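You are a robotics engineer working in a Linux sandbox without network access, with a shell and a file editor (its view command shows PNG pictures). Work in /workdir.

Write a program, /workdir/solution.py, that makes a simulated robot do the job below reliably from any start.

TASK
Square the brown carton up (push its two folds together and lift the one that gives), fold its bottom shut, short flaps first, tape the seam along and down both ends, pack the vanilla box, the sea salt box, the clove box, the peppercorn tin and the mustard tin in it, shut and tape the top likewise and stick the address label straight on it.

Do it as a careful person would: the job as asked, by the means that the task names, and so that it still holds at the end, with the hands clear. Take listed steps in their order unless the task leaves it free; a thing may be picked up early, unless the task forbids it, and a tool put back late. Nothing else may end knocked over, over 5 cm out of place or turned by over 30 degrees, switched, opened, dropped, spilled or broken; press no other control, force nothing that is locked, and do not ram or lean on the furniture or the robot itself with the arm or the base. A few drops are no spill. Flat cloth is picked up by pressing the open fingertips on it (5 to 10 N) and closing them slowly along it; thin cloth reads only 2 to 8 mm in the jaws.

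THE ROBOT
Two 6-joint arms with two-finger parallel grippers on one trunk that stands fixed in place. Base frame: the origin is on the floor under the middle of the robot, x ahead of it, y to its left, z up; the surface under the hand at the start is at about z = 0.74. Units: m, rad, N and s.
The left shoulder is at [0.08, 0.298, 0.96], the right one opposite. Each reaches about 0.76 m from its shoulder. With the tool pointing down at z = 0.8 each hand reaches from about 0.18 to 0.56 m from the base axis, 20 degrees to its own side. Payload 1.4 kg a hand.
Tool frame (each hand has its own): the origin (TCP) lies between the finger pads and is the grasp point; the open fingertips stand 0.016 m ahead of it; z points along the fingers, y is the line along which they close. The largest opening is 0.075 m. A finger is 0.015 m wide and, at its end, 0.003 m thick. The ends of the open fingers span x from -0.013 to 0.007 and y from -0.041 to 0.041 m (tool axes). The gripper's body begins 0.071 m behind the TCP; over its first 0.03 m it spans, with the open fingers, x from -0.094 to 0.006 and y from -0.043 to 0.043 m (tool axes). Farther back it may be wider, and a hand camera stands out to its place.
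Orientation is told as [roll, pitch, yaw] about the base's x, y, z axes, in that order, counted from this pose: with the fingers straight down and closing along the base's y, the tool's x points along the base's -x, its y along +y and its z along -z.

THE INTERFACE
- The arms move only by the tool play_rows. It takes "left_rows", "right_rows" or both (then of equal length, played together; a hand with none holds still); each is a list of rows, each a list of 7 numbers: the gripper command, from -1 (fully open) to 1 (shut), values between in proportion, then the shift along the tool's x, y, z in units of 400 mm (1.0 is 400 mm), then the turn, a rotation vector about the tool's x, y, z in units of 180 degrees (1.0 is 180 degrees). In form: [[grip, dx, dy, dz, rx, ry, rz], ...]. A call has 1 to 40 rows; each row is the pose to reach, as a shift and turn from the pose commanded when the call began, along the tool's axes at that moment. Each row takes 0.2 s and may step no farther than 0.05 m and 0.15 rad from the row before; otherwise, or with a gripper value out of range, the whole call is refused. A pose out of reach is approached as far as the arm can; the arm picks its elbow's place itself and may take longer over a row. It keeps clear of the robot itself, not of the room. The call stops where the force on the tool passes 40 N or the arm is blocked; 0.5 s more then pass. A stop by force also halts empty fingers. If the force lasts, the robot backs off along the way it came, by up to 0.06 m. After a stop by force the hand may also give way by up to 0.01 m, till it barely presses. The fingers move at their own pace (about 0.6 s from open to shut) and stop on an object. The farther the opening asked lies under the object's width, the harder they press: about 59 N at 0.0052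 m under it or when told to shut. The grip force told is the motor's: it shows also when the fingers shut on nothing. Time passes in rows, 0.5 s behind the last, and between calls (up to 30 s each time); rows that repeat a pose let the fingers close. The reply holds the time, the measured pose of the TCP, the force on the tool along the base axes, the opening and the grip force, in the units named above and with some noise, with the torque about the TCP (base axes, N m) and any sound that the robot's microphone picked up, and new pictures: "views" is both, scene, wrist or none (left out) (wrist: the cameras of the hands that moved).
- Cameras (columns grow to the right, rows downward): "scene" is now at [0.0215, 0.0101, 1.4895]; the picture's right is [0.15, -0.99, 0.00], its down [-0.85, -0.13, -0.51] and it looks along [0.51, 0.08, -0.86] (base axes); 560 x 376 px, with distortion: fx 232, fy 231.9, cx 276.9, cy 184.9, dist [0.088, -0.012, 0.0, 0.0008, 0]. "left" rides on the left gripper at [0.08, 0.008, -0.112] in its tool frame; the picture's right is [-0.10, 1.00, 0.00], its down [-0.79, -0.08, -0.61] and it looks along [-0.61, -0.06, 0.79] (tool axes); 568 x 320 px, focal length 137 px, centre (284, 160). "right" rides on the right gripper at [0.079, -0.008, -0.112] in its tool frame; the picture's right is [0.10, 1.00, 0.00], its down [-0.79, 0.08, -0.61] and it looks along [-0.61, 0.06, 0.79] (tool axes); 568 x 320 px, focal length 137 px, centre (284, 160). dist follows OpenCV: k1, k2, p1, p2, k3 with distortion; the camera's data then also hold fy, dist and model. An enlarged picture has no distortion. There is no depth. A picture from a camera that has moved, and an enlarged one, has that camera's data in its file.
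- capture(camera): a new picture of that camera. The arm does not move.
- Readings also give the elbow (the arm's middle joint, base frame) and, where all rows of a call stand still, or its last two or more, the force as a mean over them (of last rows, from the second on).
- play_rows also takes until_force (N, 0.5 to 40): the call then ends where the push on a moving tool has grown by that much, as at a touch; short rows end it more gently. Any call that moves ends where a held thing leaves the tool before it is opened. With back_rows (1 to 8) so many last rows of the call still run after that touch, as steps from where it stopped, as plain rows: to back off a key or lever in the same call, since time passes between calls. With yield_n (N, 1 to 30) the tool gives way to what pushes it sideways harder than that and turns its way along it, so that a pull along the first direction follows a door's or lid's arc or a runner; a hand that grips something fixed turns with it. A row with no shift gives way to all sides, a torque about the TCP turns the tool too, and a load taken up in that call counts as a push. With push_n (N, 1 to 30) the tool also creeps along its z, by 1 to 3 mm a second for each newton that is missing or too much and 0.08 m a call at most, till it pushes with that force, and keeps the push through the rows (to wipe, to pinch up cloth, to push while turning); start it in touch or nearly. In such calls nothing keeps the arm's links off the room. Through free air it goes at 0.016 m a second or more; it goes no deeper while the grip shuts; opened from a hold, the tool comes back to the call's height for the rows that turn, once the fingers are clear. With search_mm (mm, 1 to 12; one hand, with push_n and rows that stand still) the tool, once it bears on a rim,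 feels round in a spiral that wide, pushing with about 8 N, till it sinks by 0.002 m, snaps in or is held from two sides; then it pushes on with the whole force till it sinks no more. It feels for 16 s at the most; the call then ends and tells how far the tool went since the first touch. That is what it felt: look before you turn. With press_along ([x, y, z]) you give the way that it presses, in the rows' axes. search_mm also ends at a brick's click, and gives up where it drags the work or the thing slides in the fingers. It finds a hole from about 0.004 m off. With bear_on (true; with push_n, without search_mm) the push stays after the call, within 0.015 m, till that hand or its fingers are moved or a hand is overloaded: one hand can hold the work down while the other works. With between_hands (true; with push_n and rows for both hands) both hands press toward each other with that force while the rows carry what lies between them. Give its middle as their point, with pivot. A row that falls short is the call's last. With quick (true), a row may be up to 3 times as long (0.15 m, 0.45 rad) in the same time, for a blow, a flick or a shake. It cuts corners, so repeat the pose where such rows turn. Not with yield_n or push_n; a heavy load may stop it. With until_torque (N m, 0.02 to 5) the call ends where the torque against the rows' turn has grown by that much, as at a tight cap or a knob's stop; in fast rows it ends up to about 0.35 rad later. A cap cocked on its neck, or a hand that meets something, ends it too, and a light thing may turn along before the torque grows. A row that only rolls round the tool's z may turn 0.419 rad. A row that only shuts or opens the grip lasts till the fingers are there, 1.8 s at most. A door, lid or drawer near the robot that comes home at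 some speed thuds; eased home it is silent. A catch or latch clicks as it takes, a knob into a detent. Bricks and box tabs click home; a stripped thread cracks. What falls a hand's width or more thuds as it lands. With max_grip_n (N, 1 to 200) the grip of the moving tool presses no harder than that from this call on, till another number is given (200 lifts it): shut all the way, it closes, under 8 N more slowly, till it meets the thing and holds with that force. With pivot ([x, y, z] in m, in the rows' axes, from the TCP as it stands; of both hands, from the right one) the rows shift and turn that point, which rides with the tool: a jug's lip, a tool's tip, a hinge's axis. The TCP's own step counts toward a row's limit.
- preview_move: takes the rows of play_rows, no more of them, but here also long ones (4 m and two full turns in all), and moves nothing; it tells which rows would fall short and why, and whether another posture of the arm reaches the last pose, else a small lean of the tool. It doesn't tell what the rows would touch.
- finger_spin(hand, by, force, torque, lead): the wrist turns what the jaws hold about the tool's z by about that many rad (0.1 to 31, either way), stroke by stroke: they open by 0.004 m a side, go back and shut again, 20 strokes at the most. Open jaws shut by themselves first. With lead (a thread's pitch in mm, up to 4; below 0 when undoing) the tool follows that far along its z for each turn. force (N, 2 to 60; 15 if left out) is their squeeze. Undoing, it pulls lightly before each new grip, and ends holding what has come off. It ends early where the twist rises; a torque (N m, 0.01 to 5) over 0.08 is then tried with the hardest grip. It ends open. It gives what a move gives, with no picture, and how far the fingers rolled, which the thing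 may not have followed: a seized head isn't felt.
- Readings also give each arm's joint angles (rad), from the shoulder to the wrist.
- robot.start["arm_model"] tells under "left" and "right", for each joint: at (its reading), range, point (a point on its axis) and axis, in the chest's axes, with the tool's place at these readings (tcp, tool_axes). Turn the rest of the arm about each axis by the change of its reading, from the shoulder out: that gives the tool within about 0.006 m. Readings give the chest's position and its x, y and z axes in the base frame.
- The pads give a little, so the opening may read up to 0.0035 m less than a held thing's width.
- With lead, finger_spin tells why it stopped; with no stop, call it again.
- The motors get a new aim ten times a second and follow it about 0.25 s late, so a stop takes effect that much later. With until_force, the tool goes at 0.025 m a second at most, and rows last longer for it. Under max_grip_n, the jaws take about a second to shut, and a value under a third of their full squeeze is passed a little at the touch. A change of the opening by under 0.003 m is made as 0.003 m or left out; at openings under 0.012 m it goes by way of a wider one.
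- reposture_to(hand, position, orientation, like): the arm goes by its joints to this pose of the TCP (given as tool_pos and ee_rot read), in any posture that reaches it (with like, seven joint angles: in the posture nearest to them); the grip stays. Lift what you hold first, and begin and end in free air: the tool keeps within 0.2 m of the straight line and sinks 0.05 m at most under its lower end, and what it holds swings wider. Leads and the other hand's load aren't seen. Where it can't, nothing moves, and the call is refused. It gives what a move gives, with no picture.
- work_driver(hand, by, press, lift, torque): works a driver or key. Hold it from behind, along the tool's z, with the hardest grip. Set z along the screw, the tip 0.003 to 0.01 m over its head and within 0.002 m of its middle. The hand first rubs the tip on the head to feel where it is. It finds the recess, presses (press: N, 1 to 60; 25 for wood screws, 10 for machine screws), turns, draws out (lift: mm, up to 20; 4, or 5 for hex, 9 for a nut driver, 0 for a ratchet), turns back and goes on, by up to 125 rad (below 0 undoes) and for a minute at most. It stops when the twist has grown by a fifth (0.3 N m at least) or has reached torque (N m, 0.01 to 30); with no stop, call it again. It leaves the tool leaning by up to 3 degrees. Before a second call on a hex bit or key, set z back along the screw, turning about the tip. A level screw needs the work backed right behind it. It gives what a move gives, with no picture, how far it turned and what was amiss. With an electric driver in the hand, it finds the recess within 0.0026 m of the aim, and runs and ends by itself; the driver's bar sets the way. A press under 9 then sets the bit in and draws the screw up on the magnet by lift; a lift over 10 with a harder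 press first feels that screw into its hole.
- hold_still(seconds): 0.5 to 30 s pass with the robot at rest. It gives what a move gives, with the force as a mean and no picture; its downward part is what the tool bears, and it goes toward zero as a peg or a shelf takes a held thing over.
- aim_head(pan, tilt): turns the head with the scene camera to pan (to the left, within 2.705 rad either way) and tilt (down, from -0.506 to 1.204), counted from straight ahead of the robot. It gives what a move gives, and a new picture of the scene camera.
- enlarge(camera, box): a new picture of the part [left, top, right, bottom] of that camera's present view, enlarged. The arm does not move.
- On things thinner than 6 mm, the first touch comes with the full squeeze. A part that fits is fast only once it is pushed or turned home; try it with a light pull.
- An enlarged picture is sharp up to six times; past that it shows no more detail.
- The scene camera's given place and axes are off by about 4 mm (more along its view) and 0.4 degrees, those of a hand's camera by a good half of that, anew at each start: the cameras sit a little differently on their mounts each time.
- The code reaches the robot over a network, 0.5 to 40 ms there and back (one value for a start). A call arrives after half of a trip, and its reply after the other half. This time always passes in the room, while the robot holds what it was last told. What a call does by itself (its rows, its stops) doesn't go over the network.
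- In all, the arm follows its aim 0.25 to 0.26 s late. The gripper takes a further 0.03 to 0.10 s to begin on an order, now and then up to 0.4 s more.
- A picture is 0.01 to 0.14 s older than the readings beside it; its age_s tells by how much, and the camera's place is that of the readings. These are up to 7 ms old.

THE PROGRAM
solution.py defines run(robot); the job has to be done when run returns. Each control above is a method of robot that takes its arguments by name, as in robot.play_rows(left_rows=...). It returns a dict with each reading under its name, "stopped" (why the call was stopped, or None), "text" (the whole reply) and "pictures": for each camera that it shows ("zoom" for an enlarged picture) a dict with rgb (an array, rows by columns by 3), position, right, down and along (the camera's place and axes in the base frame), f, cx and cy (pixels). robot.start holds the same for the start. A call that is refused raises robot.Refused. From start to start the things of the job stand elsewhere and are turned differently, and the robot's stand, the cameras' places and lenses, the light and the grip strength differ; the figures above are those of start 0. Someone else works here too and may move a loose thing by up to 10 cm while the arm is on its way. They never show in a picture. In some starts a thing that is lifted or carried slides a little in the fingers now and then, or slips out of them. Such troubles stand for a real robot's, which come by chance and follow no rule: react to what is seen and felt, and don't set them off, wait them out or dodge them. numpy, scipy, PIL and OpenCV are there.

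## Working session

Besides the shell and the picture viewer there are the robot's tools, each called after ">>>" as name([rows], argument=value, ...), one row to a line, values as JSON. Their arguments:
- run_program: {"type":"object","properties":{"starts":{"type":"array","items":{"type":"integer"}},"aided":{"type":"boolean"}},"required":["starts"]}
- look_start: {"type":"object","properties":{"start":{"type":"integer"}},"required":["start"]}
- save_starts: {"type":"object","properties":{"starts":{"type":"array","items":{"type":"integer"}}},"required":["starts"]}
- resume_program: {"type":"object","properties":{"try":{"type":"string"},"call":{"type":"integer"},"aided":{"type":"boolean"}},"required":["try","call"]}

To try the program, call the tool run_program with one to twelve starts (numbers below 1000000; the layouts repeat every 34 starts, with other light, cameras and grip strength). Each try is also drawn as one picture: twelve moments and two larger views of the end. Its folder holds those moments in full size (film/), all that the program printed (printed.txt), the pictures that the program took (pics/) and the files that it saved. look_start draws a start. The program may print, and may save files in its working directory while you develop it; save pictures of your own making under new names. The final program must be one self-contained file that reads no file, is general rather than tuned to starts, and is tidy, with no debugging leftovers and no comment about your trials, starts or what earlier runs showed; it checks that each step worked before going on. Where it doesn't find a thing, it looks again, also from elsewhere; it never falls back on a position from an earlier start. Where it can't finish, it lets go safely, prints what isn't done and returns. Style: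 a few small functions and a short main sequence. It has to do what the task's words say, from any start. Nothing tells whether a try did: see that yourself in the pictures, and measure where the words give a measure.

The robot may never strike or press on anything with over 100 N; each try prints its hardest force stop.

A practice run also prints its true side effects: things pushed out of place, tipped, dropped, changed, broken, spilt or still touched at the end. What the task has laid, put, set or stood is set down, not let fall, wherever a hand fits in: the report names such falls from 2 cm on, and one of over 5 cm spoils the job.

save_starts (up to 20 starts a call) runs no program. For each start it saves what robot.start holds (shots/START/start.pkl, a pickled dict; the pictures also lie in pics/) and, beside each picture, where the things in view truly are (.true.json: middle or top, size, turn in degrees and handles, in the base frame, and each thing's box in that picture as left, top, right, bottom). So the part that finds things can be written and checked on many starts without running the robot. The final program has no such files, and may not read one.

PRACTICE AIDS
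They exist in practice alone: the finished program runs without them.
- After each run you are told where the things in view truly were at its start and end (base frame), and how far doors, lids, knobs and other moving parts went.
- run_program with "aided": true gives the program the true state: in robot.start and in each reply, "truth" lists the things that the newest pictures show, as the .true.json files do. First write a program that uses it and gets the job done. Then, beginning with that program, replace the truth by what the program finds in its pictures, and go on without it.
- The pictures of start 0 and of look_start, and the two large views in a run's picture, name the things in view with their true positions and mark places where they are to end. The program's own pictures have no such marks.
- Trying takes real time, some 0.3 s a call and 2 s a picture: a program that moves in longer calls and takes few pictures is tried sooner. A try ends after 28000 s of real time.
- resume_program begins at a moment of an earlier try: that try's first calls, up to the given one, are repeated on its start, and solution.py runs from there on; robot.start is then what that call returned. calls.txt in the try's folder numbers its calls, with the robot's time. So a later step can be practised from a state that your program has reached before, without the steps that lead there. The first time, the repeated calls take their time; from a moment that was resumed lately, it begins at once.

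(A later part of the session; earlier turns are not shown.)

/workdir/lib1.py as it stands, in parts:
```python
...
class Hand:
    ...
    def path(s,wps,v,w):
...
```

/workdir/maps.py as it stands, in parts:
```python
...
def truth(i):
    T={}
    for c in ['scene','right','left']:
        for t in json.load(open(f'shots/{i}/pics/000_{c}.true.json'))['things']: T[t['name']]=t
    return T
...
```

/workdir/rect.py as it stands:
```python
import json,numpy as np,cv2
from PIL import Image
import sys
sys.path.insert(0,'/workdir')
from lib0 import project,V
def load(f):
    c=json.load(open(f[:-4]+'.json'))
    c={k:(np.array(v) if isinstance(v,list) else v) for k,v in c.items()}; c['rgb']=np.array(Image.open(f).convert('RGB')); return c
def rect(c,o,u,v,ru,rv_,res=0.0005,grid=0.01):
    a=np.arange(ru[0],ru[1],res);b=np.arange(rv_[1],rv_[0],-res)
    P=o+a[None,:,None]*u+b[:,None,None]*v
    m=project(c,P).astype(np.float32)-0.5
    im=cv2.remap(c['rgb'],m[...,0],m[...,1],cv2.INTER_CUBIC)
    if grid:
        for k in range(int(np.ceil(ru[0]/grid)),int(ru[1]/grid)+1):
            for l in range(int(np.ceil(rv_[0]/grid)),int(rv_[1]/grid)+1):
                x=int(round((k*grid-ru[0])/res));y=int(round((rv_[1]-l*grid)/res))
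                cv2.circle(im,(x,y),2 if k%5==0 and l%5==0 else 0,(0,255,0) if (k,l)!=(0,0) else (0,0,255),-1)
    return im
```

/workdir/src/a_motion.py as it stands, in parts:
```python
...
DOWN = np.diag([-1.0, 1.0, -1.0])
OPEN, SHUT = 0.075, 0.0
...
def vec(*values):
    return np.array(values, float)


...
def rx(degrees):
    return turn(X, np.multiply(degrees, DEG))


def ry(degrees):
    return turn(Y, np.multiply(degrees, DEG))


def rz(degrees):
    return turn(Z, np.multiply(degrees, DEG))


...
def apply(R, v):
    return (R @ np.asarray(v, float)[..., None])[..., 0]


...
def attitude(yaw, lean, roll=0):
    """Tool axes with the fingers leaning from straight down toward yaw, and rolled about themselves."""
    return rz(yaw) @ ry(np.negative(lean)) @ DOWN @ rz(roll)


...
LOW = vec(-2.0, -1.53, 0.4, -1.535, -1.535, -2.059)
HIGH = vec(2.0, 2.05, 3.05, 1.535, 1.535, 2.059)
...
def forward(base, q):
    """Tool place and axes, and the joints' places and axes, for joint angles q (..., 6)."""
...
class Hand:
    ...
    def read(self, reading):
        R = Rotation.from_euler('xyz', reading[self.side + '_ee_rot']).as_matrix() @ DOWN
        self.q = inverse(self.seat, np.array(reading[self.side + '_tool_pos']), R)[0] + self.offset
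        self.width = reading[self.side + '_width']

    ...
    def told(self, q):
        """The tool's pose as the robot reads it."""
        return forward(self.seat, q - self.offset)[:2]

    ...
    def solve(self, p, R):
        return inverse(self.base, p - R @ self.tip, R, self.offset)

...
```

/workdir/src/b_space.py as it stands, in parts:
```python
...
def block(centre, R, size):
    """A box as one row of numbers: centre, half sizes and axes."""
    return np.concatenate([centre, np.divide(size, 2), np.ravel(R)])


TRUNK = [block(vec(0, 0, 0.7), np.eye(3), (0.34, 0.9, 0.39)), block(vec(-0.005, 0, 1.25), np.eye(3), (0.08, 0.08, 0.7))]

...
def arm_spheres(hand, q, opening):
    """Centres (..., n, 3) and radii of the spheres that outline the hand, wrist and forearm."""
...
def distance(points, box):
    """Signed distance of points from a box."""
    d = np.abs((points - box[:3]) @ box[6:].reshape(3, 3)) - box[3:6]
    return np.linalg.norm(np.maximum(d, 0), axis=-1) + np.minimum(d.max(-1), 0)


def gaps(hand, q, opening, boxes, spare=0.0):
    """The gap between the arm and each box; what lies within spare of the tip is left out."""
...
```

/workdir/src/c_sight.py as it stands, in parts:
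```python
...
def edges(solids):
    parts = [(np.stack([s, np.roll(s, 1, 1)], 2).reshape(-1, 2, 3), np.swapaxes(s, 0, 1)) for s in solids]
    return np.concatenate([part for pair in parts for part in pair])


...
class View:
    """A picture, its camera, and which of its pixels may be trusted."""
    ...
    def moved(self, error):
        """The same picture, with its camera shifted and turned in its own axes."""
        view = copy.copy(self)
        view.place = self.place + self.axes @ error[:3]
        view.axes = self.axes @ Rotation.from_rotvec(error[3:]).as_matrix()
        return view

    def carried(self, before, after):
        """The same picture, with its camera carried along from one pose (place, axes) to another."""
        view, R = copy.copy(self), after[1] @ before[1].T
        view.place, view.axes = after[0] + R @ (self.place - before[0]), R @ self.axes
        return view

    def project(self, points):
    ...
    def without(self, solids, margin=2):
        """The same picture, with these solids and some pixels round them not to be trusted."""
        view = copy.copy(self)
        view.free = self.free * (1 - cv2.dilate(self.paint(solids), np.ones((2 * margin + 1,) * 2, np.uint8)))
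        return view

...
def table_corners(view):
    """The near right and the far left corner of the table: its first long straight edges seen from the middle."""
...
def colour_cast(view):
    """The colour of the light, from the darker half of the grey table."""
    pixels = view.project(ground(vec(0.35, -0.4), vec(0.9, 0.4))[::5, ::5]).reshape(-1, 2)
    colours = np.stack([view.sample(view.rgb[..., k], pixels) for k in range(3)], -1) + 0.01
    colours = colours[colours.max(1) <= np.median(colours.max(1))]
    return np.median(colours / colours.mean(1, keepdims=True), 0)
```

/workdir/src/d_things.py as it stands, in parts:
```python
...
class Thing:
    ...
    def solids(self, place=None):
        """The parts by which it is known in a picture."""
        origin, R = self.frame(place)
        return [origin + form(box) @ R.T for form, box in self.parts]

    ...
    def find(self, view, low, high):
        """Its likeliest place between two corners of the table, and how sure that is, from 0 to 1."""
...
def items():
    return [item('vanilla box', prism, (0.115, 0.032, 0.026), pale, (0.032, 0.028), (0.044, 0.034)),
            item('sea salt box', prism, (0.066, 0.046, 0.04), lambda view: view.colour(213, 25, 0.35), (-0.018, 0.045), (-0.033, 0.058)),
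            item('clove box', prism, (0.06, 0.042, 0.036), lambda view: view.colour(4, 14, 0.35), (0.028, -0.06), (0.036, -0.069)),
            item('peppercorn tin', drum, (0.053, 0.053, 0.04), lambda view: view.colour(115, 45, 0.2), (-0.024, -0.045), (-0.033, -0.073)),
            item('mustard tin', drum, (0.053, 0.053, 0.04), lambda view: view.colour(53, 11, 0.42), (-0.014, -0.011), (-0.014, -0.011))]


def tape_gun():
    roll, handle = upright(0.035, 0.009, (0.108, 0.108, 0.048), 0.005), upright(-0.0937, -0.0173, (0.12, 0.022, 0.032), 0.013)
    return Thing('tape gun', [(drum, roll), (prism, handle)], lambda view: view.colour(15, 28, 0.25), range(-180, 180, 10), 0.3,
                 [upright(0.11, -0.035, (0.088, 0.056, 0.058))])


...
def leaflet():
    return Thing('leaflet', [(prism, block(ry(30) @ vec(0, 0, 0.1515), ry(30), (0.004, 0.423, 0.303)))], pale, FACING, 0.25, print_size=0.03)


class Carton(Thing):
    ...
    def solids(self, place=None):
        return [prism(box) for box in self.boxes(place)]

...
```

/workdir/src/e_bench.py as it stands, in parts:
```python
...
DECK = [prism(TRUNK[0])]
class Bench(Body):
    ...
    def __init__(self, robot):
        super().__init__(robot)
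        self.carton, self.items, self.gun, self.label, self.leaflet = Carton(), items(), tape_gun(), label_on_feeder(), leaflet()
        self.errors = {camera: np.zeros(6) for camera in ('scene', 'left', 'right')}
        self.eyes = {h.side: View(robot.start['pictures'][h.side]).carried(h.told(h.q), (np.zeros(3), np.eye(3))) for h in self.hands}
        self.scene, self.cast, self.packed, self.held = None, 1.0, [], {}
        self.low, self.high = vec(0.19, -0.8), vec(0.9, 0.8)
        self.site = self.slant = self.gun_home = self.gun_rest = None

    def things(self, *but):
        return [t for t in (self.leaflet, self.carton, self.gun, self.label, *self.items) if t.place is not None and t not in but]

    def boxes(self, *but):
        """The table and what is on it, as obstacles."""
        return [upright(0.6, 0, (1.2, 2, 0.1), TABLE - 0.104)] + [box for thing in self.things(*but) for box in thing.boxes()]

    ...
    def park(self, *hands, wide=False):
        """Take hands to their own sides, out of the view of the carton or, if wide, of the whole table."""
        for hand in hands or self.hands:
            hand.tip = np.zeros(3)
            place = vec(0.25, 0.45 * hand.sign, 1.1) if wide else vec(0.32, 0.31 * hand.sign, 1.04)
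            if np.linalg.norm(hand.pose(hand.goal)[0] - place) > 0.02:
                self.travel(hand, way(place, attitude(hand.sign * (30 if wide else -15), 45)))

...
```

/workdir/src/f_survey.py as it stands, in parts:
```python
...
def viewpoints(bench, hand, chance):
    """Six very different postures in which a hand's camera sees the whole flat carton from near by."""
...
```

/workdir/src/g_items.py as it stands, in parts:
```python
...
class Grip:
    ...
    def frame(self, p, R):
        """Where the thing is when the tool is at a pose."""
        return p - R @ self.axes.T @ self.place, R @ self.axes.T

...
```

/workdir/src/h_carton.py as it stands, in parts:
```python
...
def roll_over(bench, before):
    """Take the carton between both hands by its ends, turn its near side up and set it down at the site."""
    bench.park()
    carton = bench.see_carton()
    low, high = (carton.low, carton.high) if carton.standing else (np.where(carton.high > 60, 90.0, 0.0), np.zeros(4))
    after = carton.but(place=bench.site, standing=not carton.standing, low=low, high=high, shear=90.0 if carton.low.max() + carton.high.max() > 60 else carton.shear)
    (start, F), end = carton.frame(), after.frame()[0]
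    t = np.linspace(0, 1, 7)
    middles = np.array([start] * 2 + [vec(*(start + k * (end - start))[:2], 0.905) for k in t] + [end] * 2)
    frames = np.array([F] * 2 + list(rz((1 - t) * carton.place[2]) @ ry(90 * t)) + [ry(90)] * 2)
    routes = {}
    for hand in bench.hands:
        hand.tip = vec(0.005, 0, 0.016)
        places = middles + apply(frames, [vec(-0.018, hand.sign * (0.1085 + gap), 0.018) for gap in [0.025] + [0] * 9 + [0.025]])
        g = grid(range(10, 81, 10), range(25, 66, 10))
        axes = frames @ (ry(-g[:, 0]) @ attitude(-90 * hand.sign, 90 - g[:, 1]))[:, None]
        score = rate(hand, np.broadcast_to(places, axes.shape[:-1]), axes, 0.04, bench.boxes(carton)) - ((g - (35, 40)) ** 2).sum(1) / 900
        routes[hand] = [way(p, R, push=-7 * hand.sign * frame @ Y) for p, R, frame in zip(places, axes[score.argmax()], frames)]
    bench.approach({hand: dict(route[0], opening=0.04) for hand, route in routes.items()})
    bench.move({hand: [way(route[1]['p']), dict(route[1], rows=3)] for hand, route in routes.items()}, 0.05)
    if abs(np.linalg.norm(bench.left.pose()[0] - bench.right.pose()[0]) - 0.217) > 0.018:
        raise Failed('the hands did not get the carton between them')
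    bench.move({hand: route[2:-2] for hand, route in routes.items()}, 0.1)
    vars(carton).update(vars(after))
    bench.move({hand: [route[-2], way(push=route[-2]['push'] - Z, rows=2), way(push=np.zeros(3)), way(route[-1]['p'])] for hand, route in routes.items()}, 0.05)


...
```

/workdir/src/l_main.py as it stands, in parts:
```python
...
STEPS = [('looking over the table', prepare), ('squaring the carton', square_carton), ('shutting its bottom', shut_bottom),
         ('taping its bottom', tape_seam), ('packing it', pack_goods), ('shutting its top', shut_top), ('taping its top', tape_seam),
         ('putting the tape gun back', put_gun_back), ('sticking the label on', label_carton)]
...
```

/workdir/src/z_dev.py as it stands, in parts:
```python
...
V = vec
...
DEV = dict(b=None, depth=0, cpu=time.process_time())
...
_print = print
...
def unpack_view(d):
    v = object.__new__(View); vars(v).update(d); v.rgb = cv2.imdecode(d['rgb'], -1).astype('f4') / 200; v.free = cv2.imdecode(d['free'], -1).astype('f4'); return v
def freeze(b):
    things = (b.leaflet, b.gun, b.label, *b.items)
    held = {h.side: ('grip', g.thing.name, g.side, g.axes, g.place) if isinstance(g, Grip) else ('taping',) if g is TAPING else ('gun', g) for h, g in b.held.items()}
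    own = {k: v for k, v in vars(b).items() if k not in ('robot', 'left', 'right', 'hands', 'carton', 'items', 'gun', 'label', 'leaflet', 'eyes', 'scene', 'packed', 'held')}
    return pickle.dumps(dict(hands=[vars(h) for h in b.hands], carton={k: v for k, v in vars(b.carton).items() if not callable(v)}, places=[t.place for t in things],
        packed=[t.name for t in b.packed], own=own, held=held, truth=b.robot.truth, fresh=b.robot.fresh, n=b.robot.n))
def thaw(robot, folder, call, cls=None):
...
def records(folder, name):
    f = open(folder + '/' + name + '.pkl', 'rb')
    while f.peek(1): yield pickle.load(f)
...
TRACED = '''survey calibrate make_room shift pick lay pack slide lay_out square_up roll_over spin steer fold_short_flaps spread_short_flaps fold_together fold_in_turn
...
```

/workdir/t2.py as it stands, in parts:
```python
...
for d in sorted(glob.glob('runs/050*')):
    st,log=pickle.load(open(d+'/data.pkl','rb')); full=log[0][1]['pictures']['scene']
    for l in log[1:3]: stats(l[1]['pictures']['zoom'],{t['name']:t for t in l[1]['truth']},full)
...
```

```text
truly, at the end (base frame, m): brown carton middle [0.392, 0.022, 0.742], turned -105.0 degrees; vanilla box middle [0.259, 0.308, 0.753], turned 102.0 degrees; brown carton inside top [0.349, 0.034, 0.818], turned -105.0 degrees; sea salt box middle [0.425, 0.243, 0.76], turned 173.0 degrees; clove box middle [0.512, 0.261, 0.758], turned 156.0 degrees; peppercorn tin middle [0.195, 0.095, 0.76], turned 121.0 degrees; mustard tin middle [0.425, 0.357, 0.76], turned 74.0 degrees; address label middle [0.609, -0.268, 0.815], turned -82.0 degrees; red tape gun middle [0.367, -0.408, 0.769], turned 11.0 degrees; brown carton right top flap middle [0.427, -0.174, 0.744], turned to -0.0 degrees (shut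 90.0, open 0.0); brown carton back wall middle [0.353, -0.122, 0.751], turned to 178.0 degrees (shut 90.0, open 0.0); brown carton back top flap middle [0.439, -0.146, 0.751], turned to 0.0 degrees (shut 90.0, open 0.0); brown carton back bottom flap middle [0.267, -0.099, 0.751], turned to 0.0 degrees (shut 90.0, open 0.0); brown carton left bottom flap middle [0.318, 0.074, 0.748], turned to 0.0 degrees (shut 90.0, open 0.0); brown carton left wall middle [0.4, 0.051, 0.748], turned to 2.0 degrees (shut 90.0, open 0.0); brown carton front bottom flap middle [0.306, 0.045, 0.742], turned to 0.0 degrees (shut 90.0, open 0.0)
truly, parts that move: brown carton back bottom flap turns from 90 (shut) to 0 (open) degrees: 0 at the start, 0 to 0 on the way, 0 at the end; brown carton back wall turns from 90 (shut) to 0 (open) degrees: 178 at the start, 178 to 178 on the way, 178 at the end; brown carton front bottom flap turns from 90 (shut) to 0 (open) degrees: 0 at the start, 0 to 0 on the way, 0 at the end; brown carton left bottom flap turns from 90 (shut) to 0 (open) degrees: 0 at the start, 0 to 0 on the way, 0 at the end; brown carton left wall turns from 90 (shut) to 0 (open) degrees: 2 at the start, 2 to 2 on the way, 2 at the end; brown carton back top flap turns from 90 (shut) to 0 (open) degrees: 0 at the start, 0 to 0 on the way, 0 at the end; brown carton left top flap turns from 90 (shut) to 0 (open) degrees: 0 at the start, 0 to 0 on the way, 0 at the end; brown carton front top flap turns from 90 (shut) to 0 (open) degrees: 0 at the start, 0 to 0 on the way, 0 at the end
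#30 59s REACH right hand out of reach, approached as far as the arm can: row 24 (row 24: the arm would meet the robot's body; short by
#31 60s REACH right hand out of reach, approached as far as the arm can: row 1 (row 1: the arm would meet the robot's body; short by 0
#31 60s Trying again: out of reach
#61 116s REACH right hand out of reach, approached as far as the arm can: row 18 (row 18: the arm would meet the robot's body; short by
#62 117s REACH right hand out of reach, approached as far as the arm can: row 1 (row 1: the arm would meet the robot's body; short by 0
#62 117s Trying again: out of reach
#98 186s calibrated cart [  0.384   0.024 -15.142] tape(-8,5,1) addr(-12,2,0) vani(-6,3,-0) sea (-8,1,-0) clov(-9,1,0) pepp(-9,-1,0) must(-8,-0,0) [0.1 0.2 0.  3.5 0.2 3.4] [-0.1  0.4  0.1  2.   0.2 -2. ]
#101 199s END cpu 21 TRUE[0.392 0.022 0.819] y-15.1 up+y tilt0 sh178.0 bot 0,0,0,? top ?,?,0,?

start 51: the program ran to its end; ended at 88 s after 42 calls; force stops 0; side effects: none; picture: runs/052_start51/film.png
truly, at the start (base frame, m): brown carton middle [0.409, 0.01, 0.742], turned -75.0 degrees; vanilla box middle [0.376, 0.436, 0.753], turned -37.0 degrees; brown carton inside top [0.366, -0.002, 0.818], turned -75.0 degrees; sea salt box middle [0.688, 0.067, 0.76], turned 139.0 degrees; clove box middle [0.541, 0.286, 0.758], turned -164.0 degrees; peppercorn tin middle [0.422, 0.228, 0.76], turned 179.0 degrees; mustard tin middle [0.599, 0.138, 0.76], turned -8.0 degrees; address label middle [0.632, -0.305, 0.815], turned -80.0 degrees; brown carton front bottom flap middle [0.323, -0.014, 0.742], turned to 0.0 degrees (shut 90.0, open 0.0); brown carton left bottom flap middle [0.319, 0.016, 0.748], turned to 0.0 degrees (shut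 90.0, open 0.0); brown carton back bottom flap middle [0.363, -0.158, 0.751], turned to 0.0 degrees (shut 90.0, open 0.0); brown carton left wall middle [0.401, 0.039, 0.748], turned to 2.0 degrees (shut 90.0, open 0.0); brown carton back wall middle [0.449, -0.135, 0.751], turned to 178.0 degrees (shut 90.0, open 0.0); brown carton left top flap middle [0.483, 0.061, 0.748], turned to 0.0 degrees (shut 90.0, open 0.0); brown carton front top flap middle [0.495, 0.033, 0.742], turned to 0.0 degrees (shut 90.0, open 0.0); brown carton back top flap middle [0.534, -0.111, 0.751], turned to 0.0 degrees (shut 90.0, open 0.0)
truly, at the end (base frame, m): brown carton middle [0.409, 0.01, 0.742], turned -75.0 degrees; vanilla box middle [0.376, 0.436, 0.753], turned -37.0 degrees; brown carton inside top [0.366, -0.002, 0.818], turned -75.0 degrees; sea salt box middle [0.688, 0.067, 0.76], turned 139.0 degrees; clove box middle [0.541, 0.286, 0.758], turned -164.0 degrees; peppercorn tin middle [0.422, 0.228, 0.76], turned 179.0 degrees; mustard tin middle [0.599, 0.138, 0.76], turned -8.0 degrees; address label middle [0.632, -0.305, 0.815], turned -80.0 degrees; brown carton back bottom flap middle [0.363, -0.158, 0.751], turned to 0.0 degrees (shut 90.0, open 0.0); brown carton back wall middle [0.449, -0.135, 0.751], turned to 178.0 degrees (shut 90.0, open 0.0); brown carton left wall middle [0.401, 0.039, 0.748], turned to 2.0 degrees (shut 90.0, open 0.0); brown carton left bottom flap middle [0.319, 0.016, 0.748], turned to 0.0 degrees (shut 90.0, open 0.0); brown carton back top flap middle [0.534, -0.111, 0.751], turned to 0.0 degrees (shut 90.0, open 0.0); brown carton left top flap middle [0.483, 0.061, 0.748], turned to 0.0 degrees (shut 90.0, open 0.0); brown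 carton front bottom flap middle [0.323, -0.014, 0.742], turned to 0.0 degrees (shut 90.0, open 0.0); red tape gun middle [0.571, -0.488, 0.769], turned 11.0 degrees
truly, parts that move: brown carton front bottom flap turns from 90 (shut) to 0 (open) degrees: 0 at the start, 0 to 0 on the way, 0 at the end; brown carton left bottom flap turns from 90 (shut) to 0 (open) degrees: 0 at the start, 0 to 0 on the way, 0 at the end; brown carton back bottom flap turns from 90 (shut) to 0 (open) degrees: 0 at the start, 0 to 0 on the way, 0 at the end; brown carton left wall turns from 90 (shut) to 0 (open) degrees: 2 at the start, 2 to 2 on the way, 2 at the end; brown carton back wall turns from 90 (shut) to 0 (open) degrees: 178 at the start, 178 to 178 on the way, 178 at the end; brown carton left top flap turns from 90 (shut) to 0 (open) degrees: 0 at the start, 0 to 0 on the way, 0 at the end; brown carton front top flap turns from 90 (shut) to 0 (open) degrees: 0 at the start, 0 to 0 on the way, 0 at the end; brown carton back top flap turns from 90 (shut) to 0 (open) degrees: 0 at the start, 0 to 0 on the way, 0 at the end
#39 75s calibrated cart [ 0.407  0.008 15.146] tape(-5,3,3) addr(-6,-1,-0) vani(-0,-4,-1) sea (-5,-3,-0) clov(-2,-4,-1) pepp(0,-2,0) must(-3,-4,0) [ 0.4  0.4 -1.1  0.3  1.6 -2.5] [-0.7  0.8 -0.4  2.7 -2.3  2.6]
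#42 88s END cpu 20 TRUE[0.409 0.01  0.819] y15.4 up+y tilt0 sh178.0 bot 0,0,0,? top ?,0,0,?

start 54: the program ran to its end; ended at 88 s after 41 calls; force stops 0; side effects: none; picture: runs/052_start54/film.png
truly, at the start (base frame, m): vanilla box middle [0.423, 0.378, 0.753], turned -109.0 degrees; brown carton inside top [0.372, 0.089, 0.818], turned -73.0 degrees; sea salt box middle [0.563, 0.198, 0.76], turned -26.0 degrees; clove box middle [0.516, 0.343, 0.758], turned 58.0 degrees; peppercorn tin middle [0.692, 0.374, 0.76], turned 6.0 degrees; mustard tin middle [0.333, 0.406, 0.76], turned 78.0 degrees; address label middle [0.645, -0.306, 0.815], turned -102.0 degrees; brown carton back bottom flap middle [0.372, -0.067, 0.751], turned to 0.0 degrees (shut 90.0, open 0.0); brown carton front bottom flap middle [0.33, 0.076, 0.742], turned to 0.0 degrees (shut 90.0, open 0.0); brown carton left bottom flap middle [0.325, 0.106, 0.748], turned to 0.0 degrees (shut 90.0, open 0.0); brown carton back wall middle [0.458, -0.042, 0.751], turned to 178.0 degrees (shut 90.0, open 0.0); brown carton left wall middle [0.406, 0.131, 0.748], turned to 2.0 degrees (shut 90.0, open 0.0); brown carton left top flap middle [0.488, 0.155, 0.748], turned to 0.0 degrees (shut 90.0, open 0.0); brown carton back top flap middle [0.543, -0.017, 0.751], turned to 0.0 degrees (shut 90.0, open 0.0); brown carton front top flap middle [0.5, 0.127, 0.742], turned to 0.0 degrees (shut 90.0, open 0.0)
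truly, at the end (base frame, m): brown carton middle [0.415, 0.102, 0.742], turned -73.0 degrees; vanilla box middle [0.423, 0.378, 0.753], turned -109.0 degrees; brown carton inside top [0.372, 0.089, 0.818], turned -73.0 degrees; sea salt box middle [0.563, 0.198, 0.76], turned -26.0 degrees; clove box middle [0.516, 0.343, 0.758], turned 58.0 degrees; peppercorn tin middle [0.692, 0.374, 0.76], turned 6.0 degrees; mustard tin middle [0.333, 0.406, 0.76], turned 78.0 degrees; address label middle [0.645, -0.306, 0.815], turned -102.0 degrees; brown carton left wall middle [0.406, 0.131, 0.748], turned to 2.0 degrees (shut 90.0, open 0.0); brown carton left bottom flap middle [0.325, 0.106, 0.748], turned to 0.0 degrees (shut 90.0, open 0.0); brown carton left top flap middle [0.488, 0.155, 0.748], turned to 0.0 degrees (shut 90.0, open 0.0); brown carton right bottom flap middle [0.385, -0.095, 0.744], turned to -0.0 degrees (shut 90.0, open 0.0); brown carton front bottom flap middle [0.33, 0.076, 0.742], turned to 0.0 degrees (shut 90.0, open 0.0); brown carton back bottom flap middle [0.372, -0.067, 0.751], turned to 0.0 degrees (shut 90.0, open 0.0); brown carton front top flap middle [0.5, 0.127, 0.742], turned to 0.0 degrees (shut 90.0, open 0.0); red tape gun middle [0.55, -0.469, 0.769], turned 3.0 degrees
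truly, parts that move: brown carton back bottom flap turns from 90 (shut) to 0 (open) degrees: 0 at the start, 0 to 0 on the way, 0 at the end; brown carton front bottom flap turns from 90 (shut) to 0 (open) degrees: 0 at the start, 0 to 0 on the way, 0 at the end; brown carton left bottom flap turns from 90 (shut) to 0 (open) degrees: 0 at the start, 0 to 0 on the way, 0 at the end; brown carton back wall turns from 90 (shut) to 0 (open) degrees: 178 at the start, 178 to 178 on the way, 178 at the end; brown carton left wall turns from 90 (shut) to 0 (open) degrees: 2 at the start, 2 to 2 on the way, 2 at the end; brown carton left top flap turns from 90 (shut) to 0 (open) degrees: 0 at the start, 0 to 0 on the way, 0 at the end; brown carton back top flap turns from 90 (shut) to 0 (open) degrees: 0 at the start, 0 to 0 on the way, 0 at the end; brown carton front top flap turns from 90 (shut) to 0 (open) degrees: 0 at the start, 0 to 0 on the way, 0 at the end
#38 75s calibrated cart [ 0.404  0.101 16.49 ] tape(-13,6,2) addr(-13,2,0) vani(-11,-1,1) sea (-11,-1,-1) clov(-12,-1,-0) pepp(-15,-2,0) must(-11,-2,0) [-0.  -0.1  0.6  4.8 -0.3 -0. ] [ 0.1 -0.1  0.1  3.5  0.7 -0.8]
#41 88s END cpu 19 TRUE[0.415 0.102 0.819] y16.5 up+y tilt0 sh178.0 bot 0,0,0,? top 0,0,?,?
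```

```bash
cd /workdir
cat > vis.py <<'EOF'
import pickle,glob,os,sys,time
os.environ['OMP_NUM_THREADS']='1'
DRY=True
for f in sorted(glob.glob('/workdir/src/[a-l]_*.py'))+['/workdir/src/z_dev.py']: exec(compile(open(f).read(),f,'exec'))
print=_print
from PIL import Image
class Null:
    n=0;t=0;truth={};fresh=set()
def folder(run,start): return '/workdir/runs/%03d_start%d'%(run,start)
def data():
    for d in sorted(glob.glob('/workdir/runs/050*')):
        st,log=pickle.load(open(d+'/data.pkl','rb')); yield int(d[-2:]),st,log,{t['name']:t for l in log[:-1] for t in l[1]['truth']}
def pic(l): return list(l[1]['pictures'].values())[0]
def draw(view,solids,k=1,im=None,col=(0,255,255)):
    if im is None: im=cv2.resize((np.clip(view.rgb,0,1)**.8*255).astype('u1'),None,fx=k,fy=k,interpolation=cv2.INTER_CUBIC)
    for a,b in (view.project(edges(solids))*k if len(solids) else []):
        if np.isfinite([a,b]).all(): cv2.line(im,tuple((a*16-8).astype(int).tolist()),tuple((b*16-8).astype(int).tolist()),col,1,cv2.LINE_8,4)
    return im
def sheet(ims,cols,name='/workdir/pics/a.png'):
    h,w=max(i.shape[0] for i in ims),max(i.shape[1] for i in ims); ims=[np.pad(i,((0,h-i.shape[0]),(0,w-i.shape[1]),(0,0))) for i in ims]; ims+=[0*ims[0]]*(-len(ims)%cols)
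    Image.fromarray(np.vstack([np.hstack(ims[i:i+cols]) for i in range(0,len(ims),cols)])).save(name)
EOF
grep -E "^#(29|30|61) " runs/052_start50/replies.txt | tr '|' '\n' | grep -E "right_(tool|joint|elbow)|reach"
cat > t.py <<'EOF'
from vis import *
ims=[]
f=folder(52,47); b=thaw(Null(),f,40)
for n,kind,v,st in records(f,'views'):
    if kind!='glance': continue
    s=thaw(Null(),f,st); v=unpack_view(v); k=int(len(ims)>=6); h0=s.hands[k]; h=b.hands[k]
    q=h0.q; v=v.carried(h0.told(q),forward(h.base,q+h.offset)[:2]).moved(b.errors[h.side])
    ims.append(draw(v,[x for t in b.things(b.leaflet) for x in t.solids()])[:220,60:508]); print(n,q.round(2))
sheet(ims[:6],3)
EOF
python t.py | head -6
```

```text
 right_tool_pos: [0.233, -0.1797, 0.9072] 
 right_joint angles: [0.101, -0.271, 0.0, 2.478, 0.716, 0.86, -0.182] 
 right_elbow: [0.0099, -0.305, 1.214] 
 right hand out of reach, approached as far as the arm can: row 24 (row 24: the arm would meet the robot's body; short by 0.008 m and 0.14 rad) 
 right_tool_pos: [0.224, -0.2228, 0.9185] 
 right_joint angles: [-0.195, -0.077, 0.0, 2.358, 1.054, 0.768, -0.401] 
 right_elbow: [0.06, -0.3, 1.2229] 
 right hand out of reach, approached as far as the arm can: row 18 (row 18: the arm would meet the robot's body; short by 0.003 m and 0.087 rad) 
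12 [-1.04  0.07  1.66  0.66 -0.25 -1.94]
14 [-0.27 -0.19  2.74 -0.36  0.65 -1.94]
16 [-0.56  0.96  0.61  1.4   0.27 -0.78]
18 [-0.7  -0.15  2.04  0.62 -0.62  0.13]
20 [-0.77 -0.29  2.84 -0.51 -0.18  1.59]
22 [-0.43  0.44  1.13  1.41 -0.08  1.8 ]
```

View /workdir/pics/a.png

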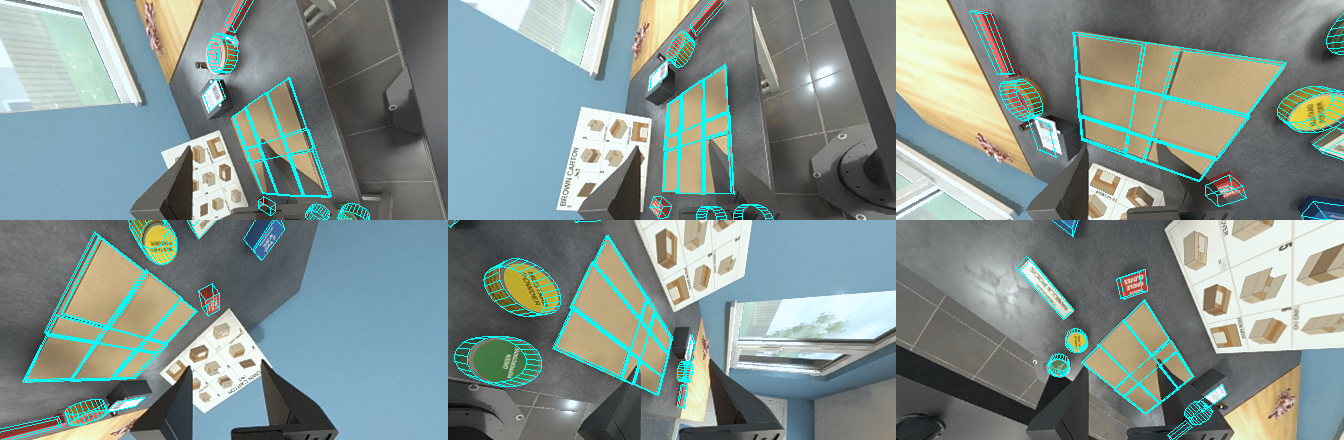

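```bash
cd /workdir; cat > t.py <<'EOF'
from vis import *
b=thaw(Null(),folder(52,50),101); h=b.right; h.base=h.seat
for q in (V(0.101,-0.271,2.478,0.716,0.86,-0.182),V(-0.195,-0.077,2.358,1.054,0.768,-0.401)):
    c,r=arm_spheres(h,q,OPEN); d=distance(c,TRUNK[0])-r; print(gaps(h,q,OPEN,TRUNK),c[d.argmin()],r[d.argmin()])
import re
for n in (30,61):
    l=[x for x in open(folder(52,50)+'/replies.txt') if x.startswith('#%d '%n)][0]; print(l[l.index('right hand out'):][:200])
for l in open(folder(52,50)+'/moves.txt'):
    if l.split()[0] in ('#28','#29','#59','#60'): print(l[:120])
EOF
python t.py
```

```text
[0.064 0.22 ] [ 0.228 -0.333  0.927] 0.002
[0.006 0.219] [ 0.175 -0.433  0.901] 0.002
right hand out of reach, approached as far as the arm can: row 24 (row 24: the arm would meet the robot's body; short by 0.008 m and 0.14 rad) | right joints allow a turn about the tool's z of: [2.443
right hand out of reach, approached as far as the arm can: row 18 (row 18: the arm would meet the robot's body; short by 0.003 m and 0.087 rad) | right joints allow a turn about the tool's z of: [0.0,
#28 54s 14 rows L[0.251 0.451 1.096] e[ 1  1 -5] w75 R[ 0.323 -0.018  0.933] e[0 0 0] w75 F[ 1  0 -2] F[1 0 0] TRUE[0.39
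#59 112s 12 rows L[0.249 0.451 1.1  ] e[-1  1  0] w75 R[ 0.323 -0.156  1.126] e[ 0 -1 -1] w75 F[ 1  1 -1] F[1 3 2] TRUE[
```

```bash
cd /workdir; cat > t.py <<'EOF'
from vis import *
b=thaw(Null(),folder(52,50),101); h=b.right; h.base=h.seat
for q in (V(0.101,-0.271,2.478,0.716,1.571-0.86,-0.182),V(-0.195,-0.077,2.358,1.054,1.571-0.768,-0.401)):
    c,r=arm_spheres(h,q,OPEN); d=distance(c,TRUNK[0])-r; print(forward(h.seat,q)[0],gaps(h,q,OPEN,TRUNK),c[d.argmin()],r[d.argmin()])
ch=np.random.default_rng(0); b=thaw(Null(),folder(52,50),[s for s in records(folder(52,50),'states') if s[1]=='calibrate'][0][2])
for h in b.hands:
    q=viewpoints(b,h,ch)
print(q, gaps(h,q,OPEN,TRUNK)[:,0])
EOF
python t.py; grep -A3 -i deck old/src_experiments/a_motion.py | head -8
```

```text
[ 0.253 -0.396  0.918] [0.061 0.22 ] [ 0.228 -0.317  0.921] 0.002
[ 0.182 -0.458  0.943] [0.009 0.219] [ 0.175 -0.438  0.905] 0.002
[[ 0.245  0.867  0.698  1.393 -0.246 -1.865]
 [ 1.078  0.045  2.212  0.372  0.362 -1.772]
 [-0.035 -0.307  2.518  0.763 -0.871  0.037]
 [-0.276 -0.576  2.803  0.195 -0.978  1.76 ]
 [-0.275  0.722  1.202  1.268 -0.749  1.77 ]
 [ 0.892 -0.476  2.255  0.573  0.234  1.945]] [0.216 0.055 0.048 0.068 0.232 0.134]
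```

```bash
cd /workdir; cat > t.py <<'EOF'
from vis import *
b=thaw(Null(),folder(52,50),101); h=b.right; h.base=h.seat
for q in (V(0.101,-0.271,2.478,0.716,-1.571+0.86,-0.182),V(-0.195,-0.077,2.358,1.054,-1.571+0.768,-0.401)):
    c,r=arm_spheres(h,q,OPEN); d=distance(c,TRUNK[0])-r; print(forward(h.seat,q)[0],gaps(h,q,OPEN,TRUNK),c[d.argmin()],r[d.argmin()], 'cam', c[-9], 'own base', (np.linalg.norm((c-h.seat)[:,:2],axis=1)-r).min())
EOF
python t.py
```

```text
[ 0.233 -0.179  0.907] [0.046 0.205] [ 0.152 -0.278  0.959] 0.018 cam [ 0.152 -0.278  0.959] own base -0.03011454418862171
[ 0.224 -0.223  0.919] [0.052 0.219] [ 0.224 -0.257  0.896] 0.002 cam [ 0.145 -0.316  0.981] own base -0.04169208149791542
```

```bash
cd /workdir; python - <<'EOF'
import re
p='src/b_space.py'; s=open(p).read()
s=s.replace("""TRUNK = [block(vec(0, 0, 0.7), np.eye(3), (0.34, 0.9, 0.39)), block(vec(-0.005, 0, 1.25), np.eye(3), (0.08, 0.08, 0.7))]""",
"""TRUNK = [block(vec(0, 0, 0.7), np.eye(3), (0.34, 0.9, 0.39)), block(vec(-0.005, 0, 1.25), np.eye(3), (0.08, 0.08, 0.7)),
         *(block(vec(0.07, y, 0.94), np.eye(3), (0.12, 0.13, 0.12)) for y in (-0.3, 0.3))]""")
open(p,'w').write(s)
EOF
cat > mklay.py <<'EOF'
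from vis import *
from maps import truth
L={}
for n,st,log,T in data():
    p=[pic(l) for l in log if l[0]=='scene'][0]; v=View(p,colour_cast(View(p))).without(DECK); d=dict(zip(('low','high'),table_corners(v)))
    T={**truth(n%34),**T}; t=truth(n%34)['brown carton inside']; d['carton']=V(*(V(*t['top'])+rz(t['yaw']+90)@V(.045,0,0))[:2],t['yaw']+90)
    d['places']=[leaflet().find(v,V(.5,-.5),V(.95,.5))[0]]+[V(*T[k]['centre'][:2],T[k]['yaw']+90*('label' in k)) for k in ['red tape gun','address label']+[i.name for i in items()]]
    L[n%34]=d
for f in sorted(glob.glob('runs/0[5-9]*/states.pkl')):
    f=os.path.dirname(f); S=list(records(f,'states')); k=[i for i,s in enumerate(S) if s[1]=='calibrate']
    if not k or int(f.split('start')[1])%34 in L: continue
    s=pickle.loads(S[k[0]][2]); L[int(f.split('start')[1])%34]=dict(low=s['own']['low'],high=s['own']['high'],carton=s['carton']['place'],places=s['places'])
pickle.dump(L,open('layouts.pkl','wb')); print(sorted(L))
EOF
python mklay.py
cat > dry.py <<'EOF'
from vis import *
import vis, collections
G=vars(vis); LAY=pickle.load(open('layouts.pkl','rb')); STACK=[]; FRAMES=[]
class Dry(Bench):
    def play(b, frames):
        if not frames: return
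        Q={h:np.array([f[h][2] if h in f else h.goal for f in frames]) for h in b.hands}; name='/'.join(STACK[-1:]); b.robot.t+=.2*len(frames)+.5; b.robot.n+=1
        free=sys._getframe(2).f_code.co_name=='travel'; S={}
        for h in b.hands:
            op=frames[-1][h][4] if h in frames[-1] else h.opening; op=max(op,h.width if h in b.held else 0); S[h]=arm_spheres(h,Q[h],op)
            if h not in frames[0]: continue
            note=lambda k,v:b.worst.__setitem__((name,h.side[0],k),min(v,b.worst.get((name,h.side[0],k),9)))
            note('trunk',gaps(h,Q[h],op,TRUNK).min()-.02)
            mine=b.held.get(h); 
            for t in b.things(*b.packed):
                if t is b.gun and (name in('take_gun','lay_gun') and h is b.right or b.right in b.held and not isinstance(b.held[b.right],Grip)): continue
                if isinstance(mine,Grip) and mine.thing is t or name in('pick','lay') and t is DEV.get('thing'): continue
                if t is b.carton and not free and name not in('pick','lay','take_gun','lay_gun','take_label'): continue
                note(t.name[:5]+'*'*free,gaps(h,Q[h],op,t.boxes()).min()-(.008 if free else .004))
            note('joint',np.minimum(np.array([f[h][0] for f in frames])-LOW,HIGH-np.array([f[h][0] for f in frames])).min()/10-.0006)
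            note('table',gaps(h,Q[h],op,b.boxes()[:1]).min()+.004)
        (c1,r1),(c2,r2)=S.values(); k=(name,'b','arms'); b.worst[k]=min(b.worst.get(k,9),(np.linalg.norm(c1[::2,:,None]-c2[::2,None],axis=-1)-r1[:,None]-r2).min()-.04)
        FRAMES.append((name,{h.side:Q[h] for h in b.hands},freeze(b)))
        for h in frames[0]:
            h.command,h.heading,h.goal,h.push,h.opening=frames[-1][h]; h.q=h.goal; h.width=h.opening
            if h.opening==0:
                if h in b.held: h.width=b.held[h].width if isinstance(b.held[h],Grip) else .021
                elif name=='pick': h.width=DEV['grip'].width
                elif name=='take_gun': h.width=.021
        b.heard+='heard: rip snap\n'
    def settle(b,*hands): b.robot.t+=.9
    def wait(b,s): b.robot.t+=s
    def sight(b,h,t): return True
    def seek(b,*a): pass
    def see_carton(b,*a,**k): return b.carton
def watch(name):
    f=G[name]
    def g(b,*a,**k):
        STACK.append(name); t=time.time()
        if name in('pick','lay'): DEV['grip']=a[0]; DEV['thing']=a[0].thing
        if name in('shift','slide','spin'): b.count[name]+=1
        try: return f(b,*a,**k)
        finally: STACK.pop(); b.cpu[name]+=time.time()-t
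    g.__name__=name; G[name]=g
G['keep']=lambda *a:None; G['log']=lambda *a,loud=False: loud and _print('   ',STACK,*a); G['in_fingers']=lambda b,g:g; G['survey']=lambda b:b.park(wide=True)
def _cal(b,c): b.gun_home=b.gun.place
G['calibrate']=_cal
for n in TRACED:
    if n in G: watch(n)
STEPS[:]=[(n,G[f.__name__]) for n,f in STEPS]
def make(i):
    r=Null(); r.start=pickle.load(open('shots/%d/start.pkl'%i,'rb')); b=DEV['b']=Dry(r); d=LAY[i]; b.low,b.high,b.carton.place=d['low'],d['high'],d['carton']
    for t,p in zip((b.leaflet,b.gun,b.label,*b.items),d['places']): t.place=p
    b.worst={}; b.count=collections.Counter(); b.cpu=collections.Counter(); FRAMES.clear(); return b
def go(i,steps=None):
    b=make(i); t=time.time()
    try:
        for n,f in STEPS[:steps]: f(b)
        end='ok'
    except Failed as e: end='FAILED %s: %s'%(n,e)
    print(i,end,'t%.0f cpu%.0f'%(b.robot.t,time.time()-t),'site',b.site[:2],b.slant,b.gun_rest,*['%s%d'%x for x in b.count.items()],'|',*['%s:%s:%s%.0f'%(*k,v*1e3) for k,v in b.worst.items() if v<-.0005],flush=True); return b
if __name__=='__main__':
    for i in (sys.argv[2:] or sorted(LAY)): go(int(i),int(sys.argv[1]))
EOF
timeout 500 python dry.py 99 0 2>&1 | tail -20
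```

```text
Traceback (most recent call last):
  File "/workdir/dry.py", line 3, in <module>
    G=vars(vis); LAY=pickle.load(open('layouts.pkl','rb')); STACK=[]; FRAMES=[]
                                 ~~~~^^^^^^^^^^^^^^^^^^^^
FileNotFoundError: [Errno 2] No such file or directory: 'layouts.pkl'Traceback (most recent call last):
  File "/workdir/mklay.py", line 7, in <module>
    d['places']=[leaflet().find(v,V(.5,-.5),V(.95,.5))[0]]+[V(*T[k]['centre'][:2],T[k]['yaw']+90*('label' in k)) for k in ['red tape gun','address label']+[i.name for i in items()]]
                                                               ~^^^
KeyError: 'red tape gun'
```

```bash
cd /workdir; python - <<'EOF'
s=open('mklay.py').read()
s=s.replace("    d['places']=","""    if 'red tape gun' not in T:
        g=tape_gun().find(View([pic(l) for l in log if l[0]=='tools'][0],colour_cast(View(p))),V(.3,-.65),V(.8,-.3))[0]; T['red tape gun']=dict(centre=g,yaw=g[2])
    d['places']=""")
open('mklay.py','w').write(s)
EOF
python mklay.py; timeout 500 python dry.py 99 0 2>&1 | tail -20
```

```text
[0, 1, 2, 3, 4, 5, 6, 7, 8, 9, 10, 11, 12, 13, 14, 15, 16, 17, 18, 19, 20, 26, 27, 32]
Trying again: the right hand cannot reach [ 0.43  -0.095  0.927]
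Trying again: the right hand cannot reach [ 0.43  -0.095  0.927]
Trying again: the right hand cannot reach [ 0.43  -0.095  0.927]
0 FAILED squaring the carton: the right hand cannot reach [ 0.43  -0.095  0.927] t189 cpu14 site [0.42  0.005] [ 0.485  0.005 62.   ] [ 0.44 -0.44 40.  ] shift2 slide1 | let_go:l:carto*-11 let_go:r:carto*-1
```

```bash
cd /workdir; python - <<'EOF'
s=open('dry.py').read()
s=s.replace("G['keep']=lambda","""def _say(*a):
    e=sys.exc_info()[1]; tb=traceback.extract_tb(e.__traceback__) if e else []
    _print('   ',*a,[('%s:%d'%(f.name,f.lineno)) for f in tb if f.name not in('g','insist')][-4:])
    if os.environ.get('ONCE'): raise SystemExit
G['print']=_say
G['keep']=lambda""")
open('dry.py','w').write(s)
EOF
ONCE=1 timeout 500 python dry.py 99 0 2>&1 | tail -20
```

```text
                                            ~~^^^^^^^^^^^^^^^^^^^^^^^^^
  File "/workdir/dry.py", line 63, in go
    for n,f in STEPS[:steps]: f(b)
                              ~^^^
  File "/workdir/dry.py", line 42, in g
    try: return f(b,*a,**k)
                ~^^^^^^^^^^
  File "/workdir/src/z_dev.py", line 97, in g
    try: return f(b, *a, **k)
                ~^^^^^^^^^^^^
  File "/workdir/src/l_main.py", line 49, in square_carton
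    insist(bench, roll_over, None)
    ~~~~~~^^^^^^^^^^^^^^^^^^^^^^^^
  File "/workdir/src/l_main.py", line 32, in insist
    print('Trying again:', trouble)
    ~~~~~^^^^^^^^^^^^^^^^^^^^^^^^^^
  File "/workdir/dry.py", line 47, in _say
    _print('   ',*a,[('%s:%d'%(f.name,f.lineno)) for f in tb if f.name not in('g','insist')][-4:])
    ^^^^^^
NameError: name '_print' is not defined. Did you mean: 'print'?
```

```bash
cd /workdir; sed -i 's/^import vis, collections/import vis, collections; _print=vis._print/' dry.py; ONCE=1 timeout 500 python dry.py 99 0 2>&1 | tail -5; cat old/dev_old/x_turn.py
```

```text
    Trying again: the right hand cannot reach [ 0.43  -0.095  0.927] ['roll_over:174', 'move:229', 'steps:204']
MIRROR = np.diag([1., -1, 1])
def mirror(R): return MIRROR @ R @ MIRROR
def roll_over(b, to, z1, psi=30, gam=-25, squeeze=7, off=(0, 0), lift=.905, opening=.04, tag='turned'):
    L, R = b.hands
    C, F0, panels = cart(b)
    Rg = ry(psi) @ rx(-90) @ DOWN @ ry(gam); G = {L: Rg, R: mirror(Rg)}
    def both(C, F, gap=0., push=0., **k):
        return {h: way(C + F @ V(off[0], h.sign*(.1085 + gap), off[1]), F @ G[h], push=-push*h.sign*(F @ Y), **k) for h in b.hands}
    def go(legs, v): return b.move({h: [l[h] for l in legs] for h in b.hands}, v)
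    for h in b.hands:
        h.tip = V(.005, 0, .016); w = both(C, F0, .03)[h]; travel(b, h, w['p'], w['R'], panels, opening)
    b.settle(L, R)
    go([both(C, F0), both(C, F0, 0, squeeze, rows=3)], .05); show(b); print(tr(b))
    up = lambda t: V(*(C[:2] + t*(np.array(to) - C[:2])), lift)
    go([both(up(0), F0, 0, squeeze)] + [both(up(t), rz((1 - t)*np.degrees(rotvec(F0)[2])) @ ry(90*t), 0, squeeze) for t in np.linspace(0, 1, 7)[1:]], .1); show(b); print(tr(b))
    go([both(V(*to, z1), ry(90), 0, squeeze)], .05); print(tr(b))
    go([both(V(*to, z1), ry(90), 0, 0), both(V(*to, z1), ry(90), .04)], .05)
    snap(b, tag, V(*to, .87))
    if os.environ.get('DRY'): os.environ['DRYC'] = str((*to, z1, 0))
```

```bash
cd /workdir; python - <<'EOF'
p='src/h_carton.py'; s=open(p).read()
s=s.replace("attitude(-90 * hand.sign, 90 - g[:, 1]))","attitude(-90 * hand.sign, 90 - g[:, 1], 180))").replace("((g - (35, 40)) ** 2)","((g - (58, 45)) ** 2)")
open(p,'w').write(s)
EOF
python - <<'EOF'
import os; os.chdir('/workdir'); import sys; sys.path.insert(0,'.')
from vis import *
print(np.abs(ry(30)@rx(-90)@DOWN@ry(-45)-ry(-60)@attitude(-90,45,180)).max())
EOF
ONCE=1 timeout 500 python dry.py 99 0 2>&1 | tail -5
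```

```text
3.3306690738754696e-16
    Trying again: the right hand cannot reach [ 0.379 -0.068  0.836] ['roll_over:170', 'approach:49', 'travel:35']
```

```bash
cd /workdir; cat > t.py <<'EOF'
from dry import *
b=make(0)
def ro(b,x):
    carton=b.carton; print(carton.place,b.site); start,F=carton.frame(); end=V(*b.site[:2],.8655)
    t = np.linspace(0, 1, 7)
    middles = np.array([start] * 2 + [vec(*(start + k * (end - start))[:2], 0.905) for k in t] + [end] * 2)
    frames = np.array([F] * 2 + list(rz((1 - t) * carton.place[2]) @ ry(90 * t)) + [ry(90)] * 2)
    for hand in b.hands:
        hand.tip = vec(0.005, 0, 0.016)
        for off in ((-.018,.018),(0,0)):
          places = middles + apply(frames, [vec(off[0], hand.sign * (0.1085 + gap), off[1]) for gap in [0.025] + [0] * 9 + [0.025]])
          for g in ((60,45),(60,65),(40,45),(80,45),(80,65)):
            q,m=hand.solve(places,frames@ry(-g[0])@attitude(-90*hand.sign,90-g[1],180)); print(hand.side,off,g,m.round(1), q[m.argmin()].round(1))
    raise SystemExit
G['roll_over']=ro
for n,f in STEPS: f(b)
EOF
python t.py | grep -v '(0, 0)'; grep -n "roll_over" old/dev_old/e1*.py | cut -c1-220
```

```text
[  0.42   0.06 -10.  ] [0.42  0.005 0.   ]
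left (-0.018, 0.018) (60, 45) [ 0.4  0.5  0.5  0.6  0.7  0.6  0.5  0.3 -0.   0.1  0.1] [-0.1  0.8  1.2  1.5  0.8 -1.6]
left (-0.018, 0.018) (60, 65) [ 0.4  0.4  0.4  0.6  0.5  0.5  0.4  0.1 -0.3 -0.1 -0.1] [-0.1  1.   0.8  1.8  0.5 -1.7]
left (-0.018, 0.018) (40, 45) [ 0.6  0.6  0.6  0.7  0.6  0.4  0.1 -0.2 -0.5 -0.4 -0.4] [-0.1  1.1  0.9  2.   0.8 -1.6]
left (-0.018, 0.018) (80, 45) [0.1 0.  0.4 0.5 0.6 0.6 0.6 0.5 0.4 0.4 0.5] [ 0.2  0.9  2.5 -1.5  1.1 -1.4]
left (-0.018, 0.018) (80, 65) [-0.3 -0.3  0.2  0.4  0.5  0.5  0.4  0.4  0.3  0.3  0.4] [ 0.1  0.9  2.7 -1.8  0.7 -1.5]
right (-0.018, 0.018) (60, 45) [-0.   0.   0.2  0.1  0.1  0.1  0.2  0.3  0.   0.1  0.1] [ 0.4  0.7  2.8 -1.6 -0.3  1.8]
right (-0.018, 0.018) (60, 65) [ 0.1  0.1  0.1 -0.   0.   0.1  0.1  0.2 -0.3 -0.1 -0.1] [ 0.2  1.   0.8  1.8 -0.5  1.7]
right (-0.018, 0.018) (40, 45) [ 0.1  0.   0.  -0.   0.   0.1  0.2 -0.  -0.4 -0.3 -0.4] [ 0.1  1.1  0.9  2.  -0.8  1.6]
right (-0.018, 0.018) (80, 45) [-0.6 -0.5 -0.   0.3  0.2  0.2  0.2  0.3  0.4  0.4  0.5] [ 0.4  1.   2.8 -2.1 -0.2  1.7]
right (-0.018, 0.018) (80, 65) [-0.5 -0.4  0.1  0.2  0.1  0.1  0.1  0.2  0.3  0.3  0.4] [ 0.7  1.   2.8 -2.1  0.4  1.7]
old/dev_old/e11.py:11:    roll_over(b, (.43, 0), .8185, tag='t1', off=(0, 0.0))
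old/dev_old/e11.py:13:    roll_over(b, (.42, .02), .794, tag='t2', lift=.88)
```

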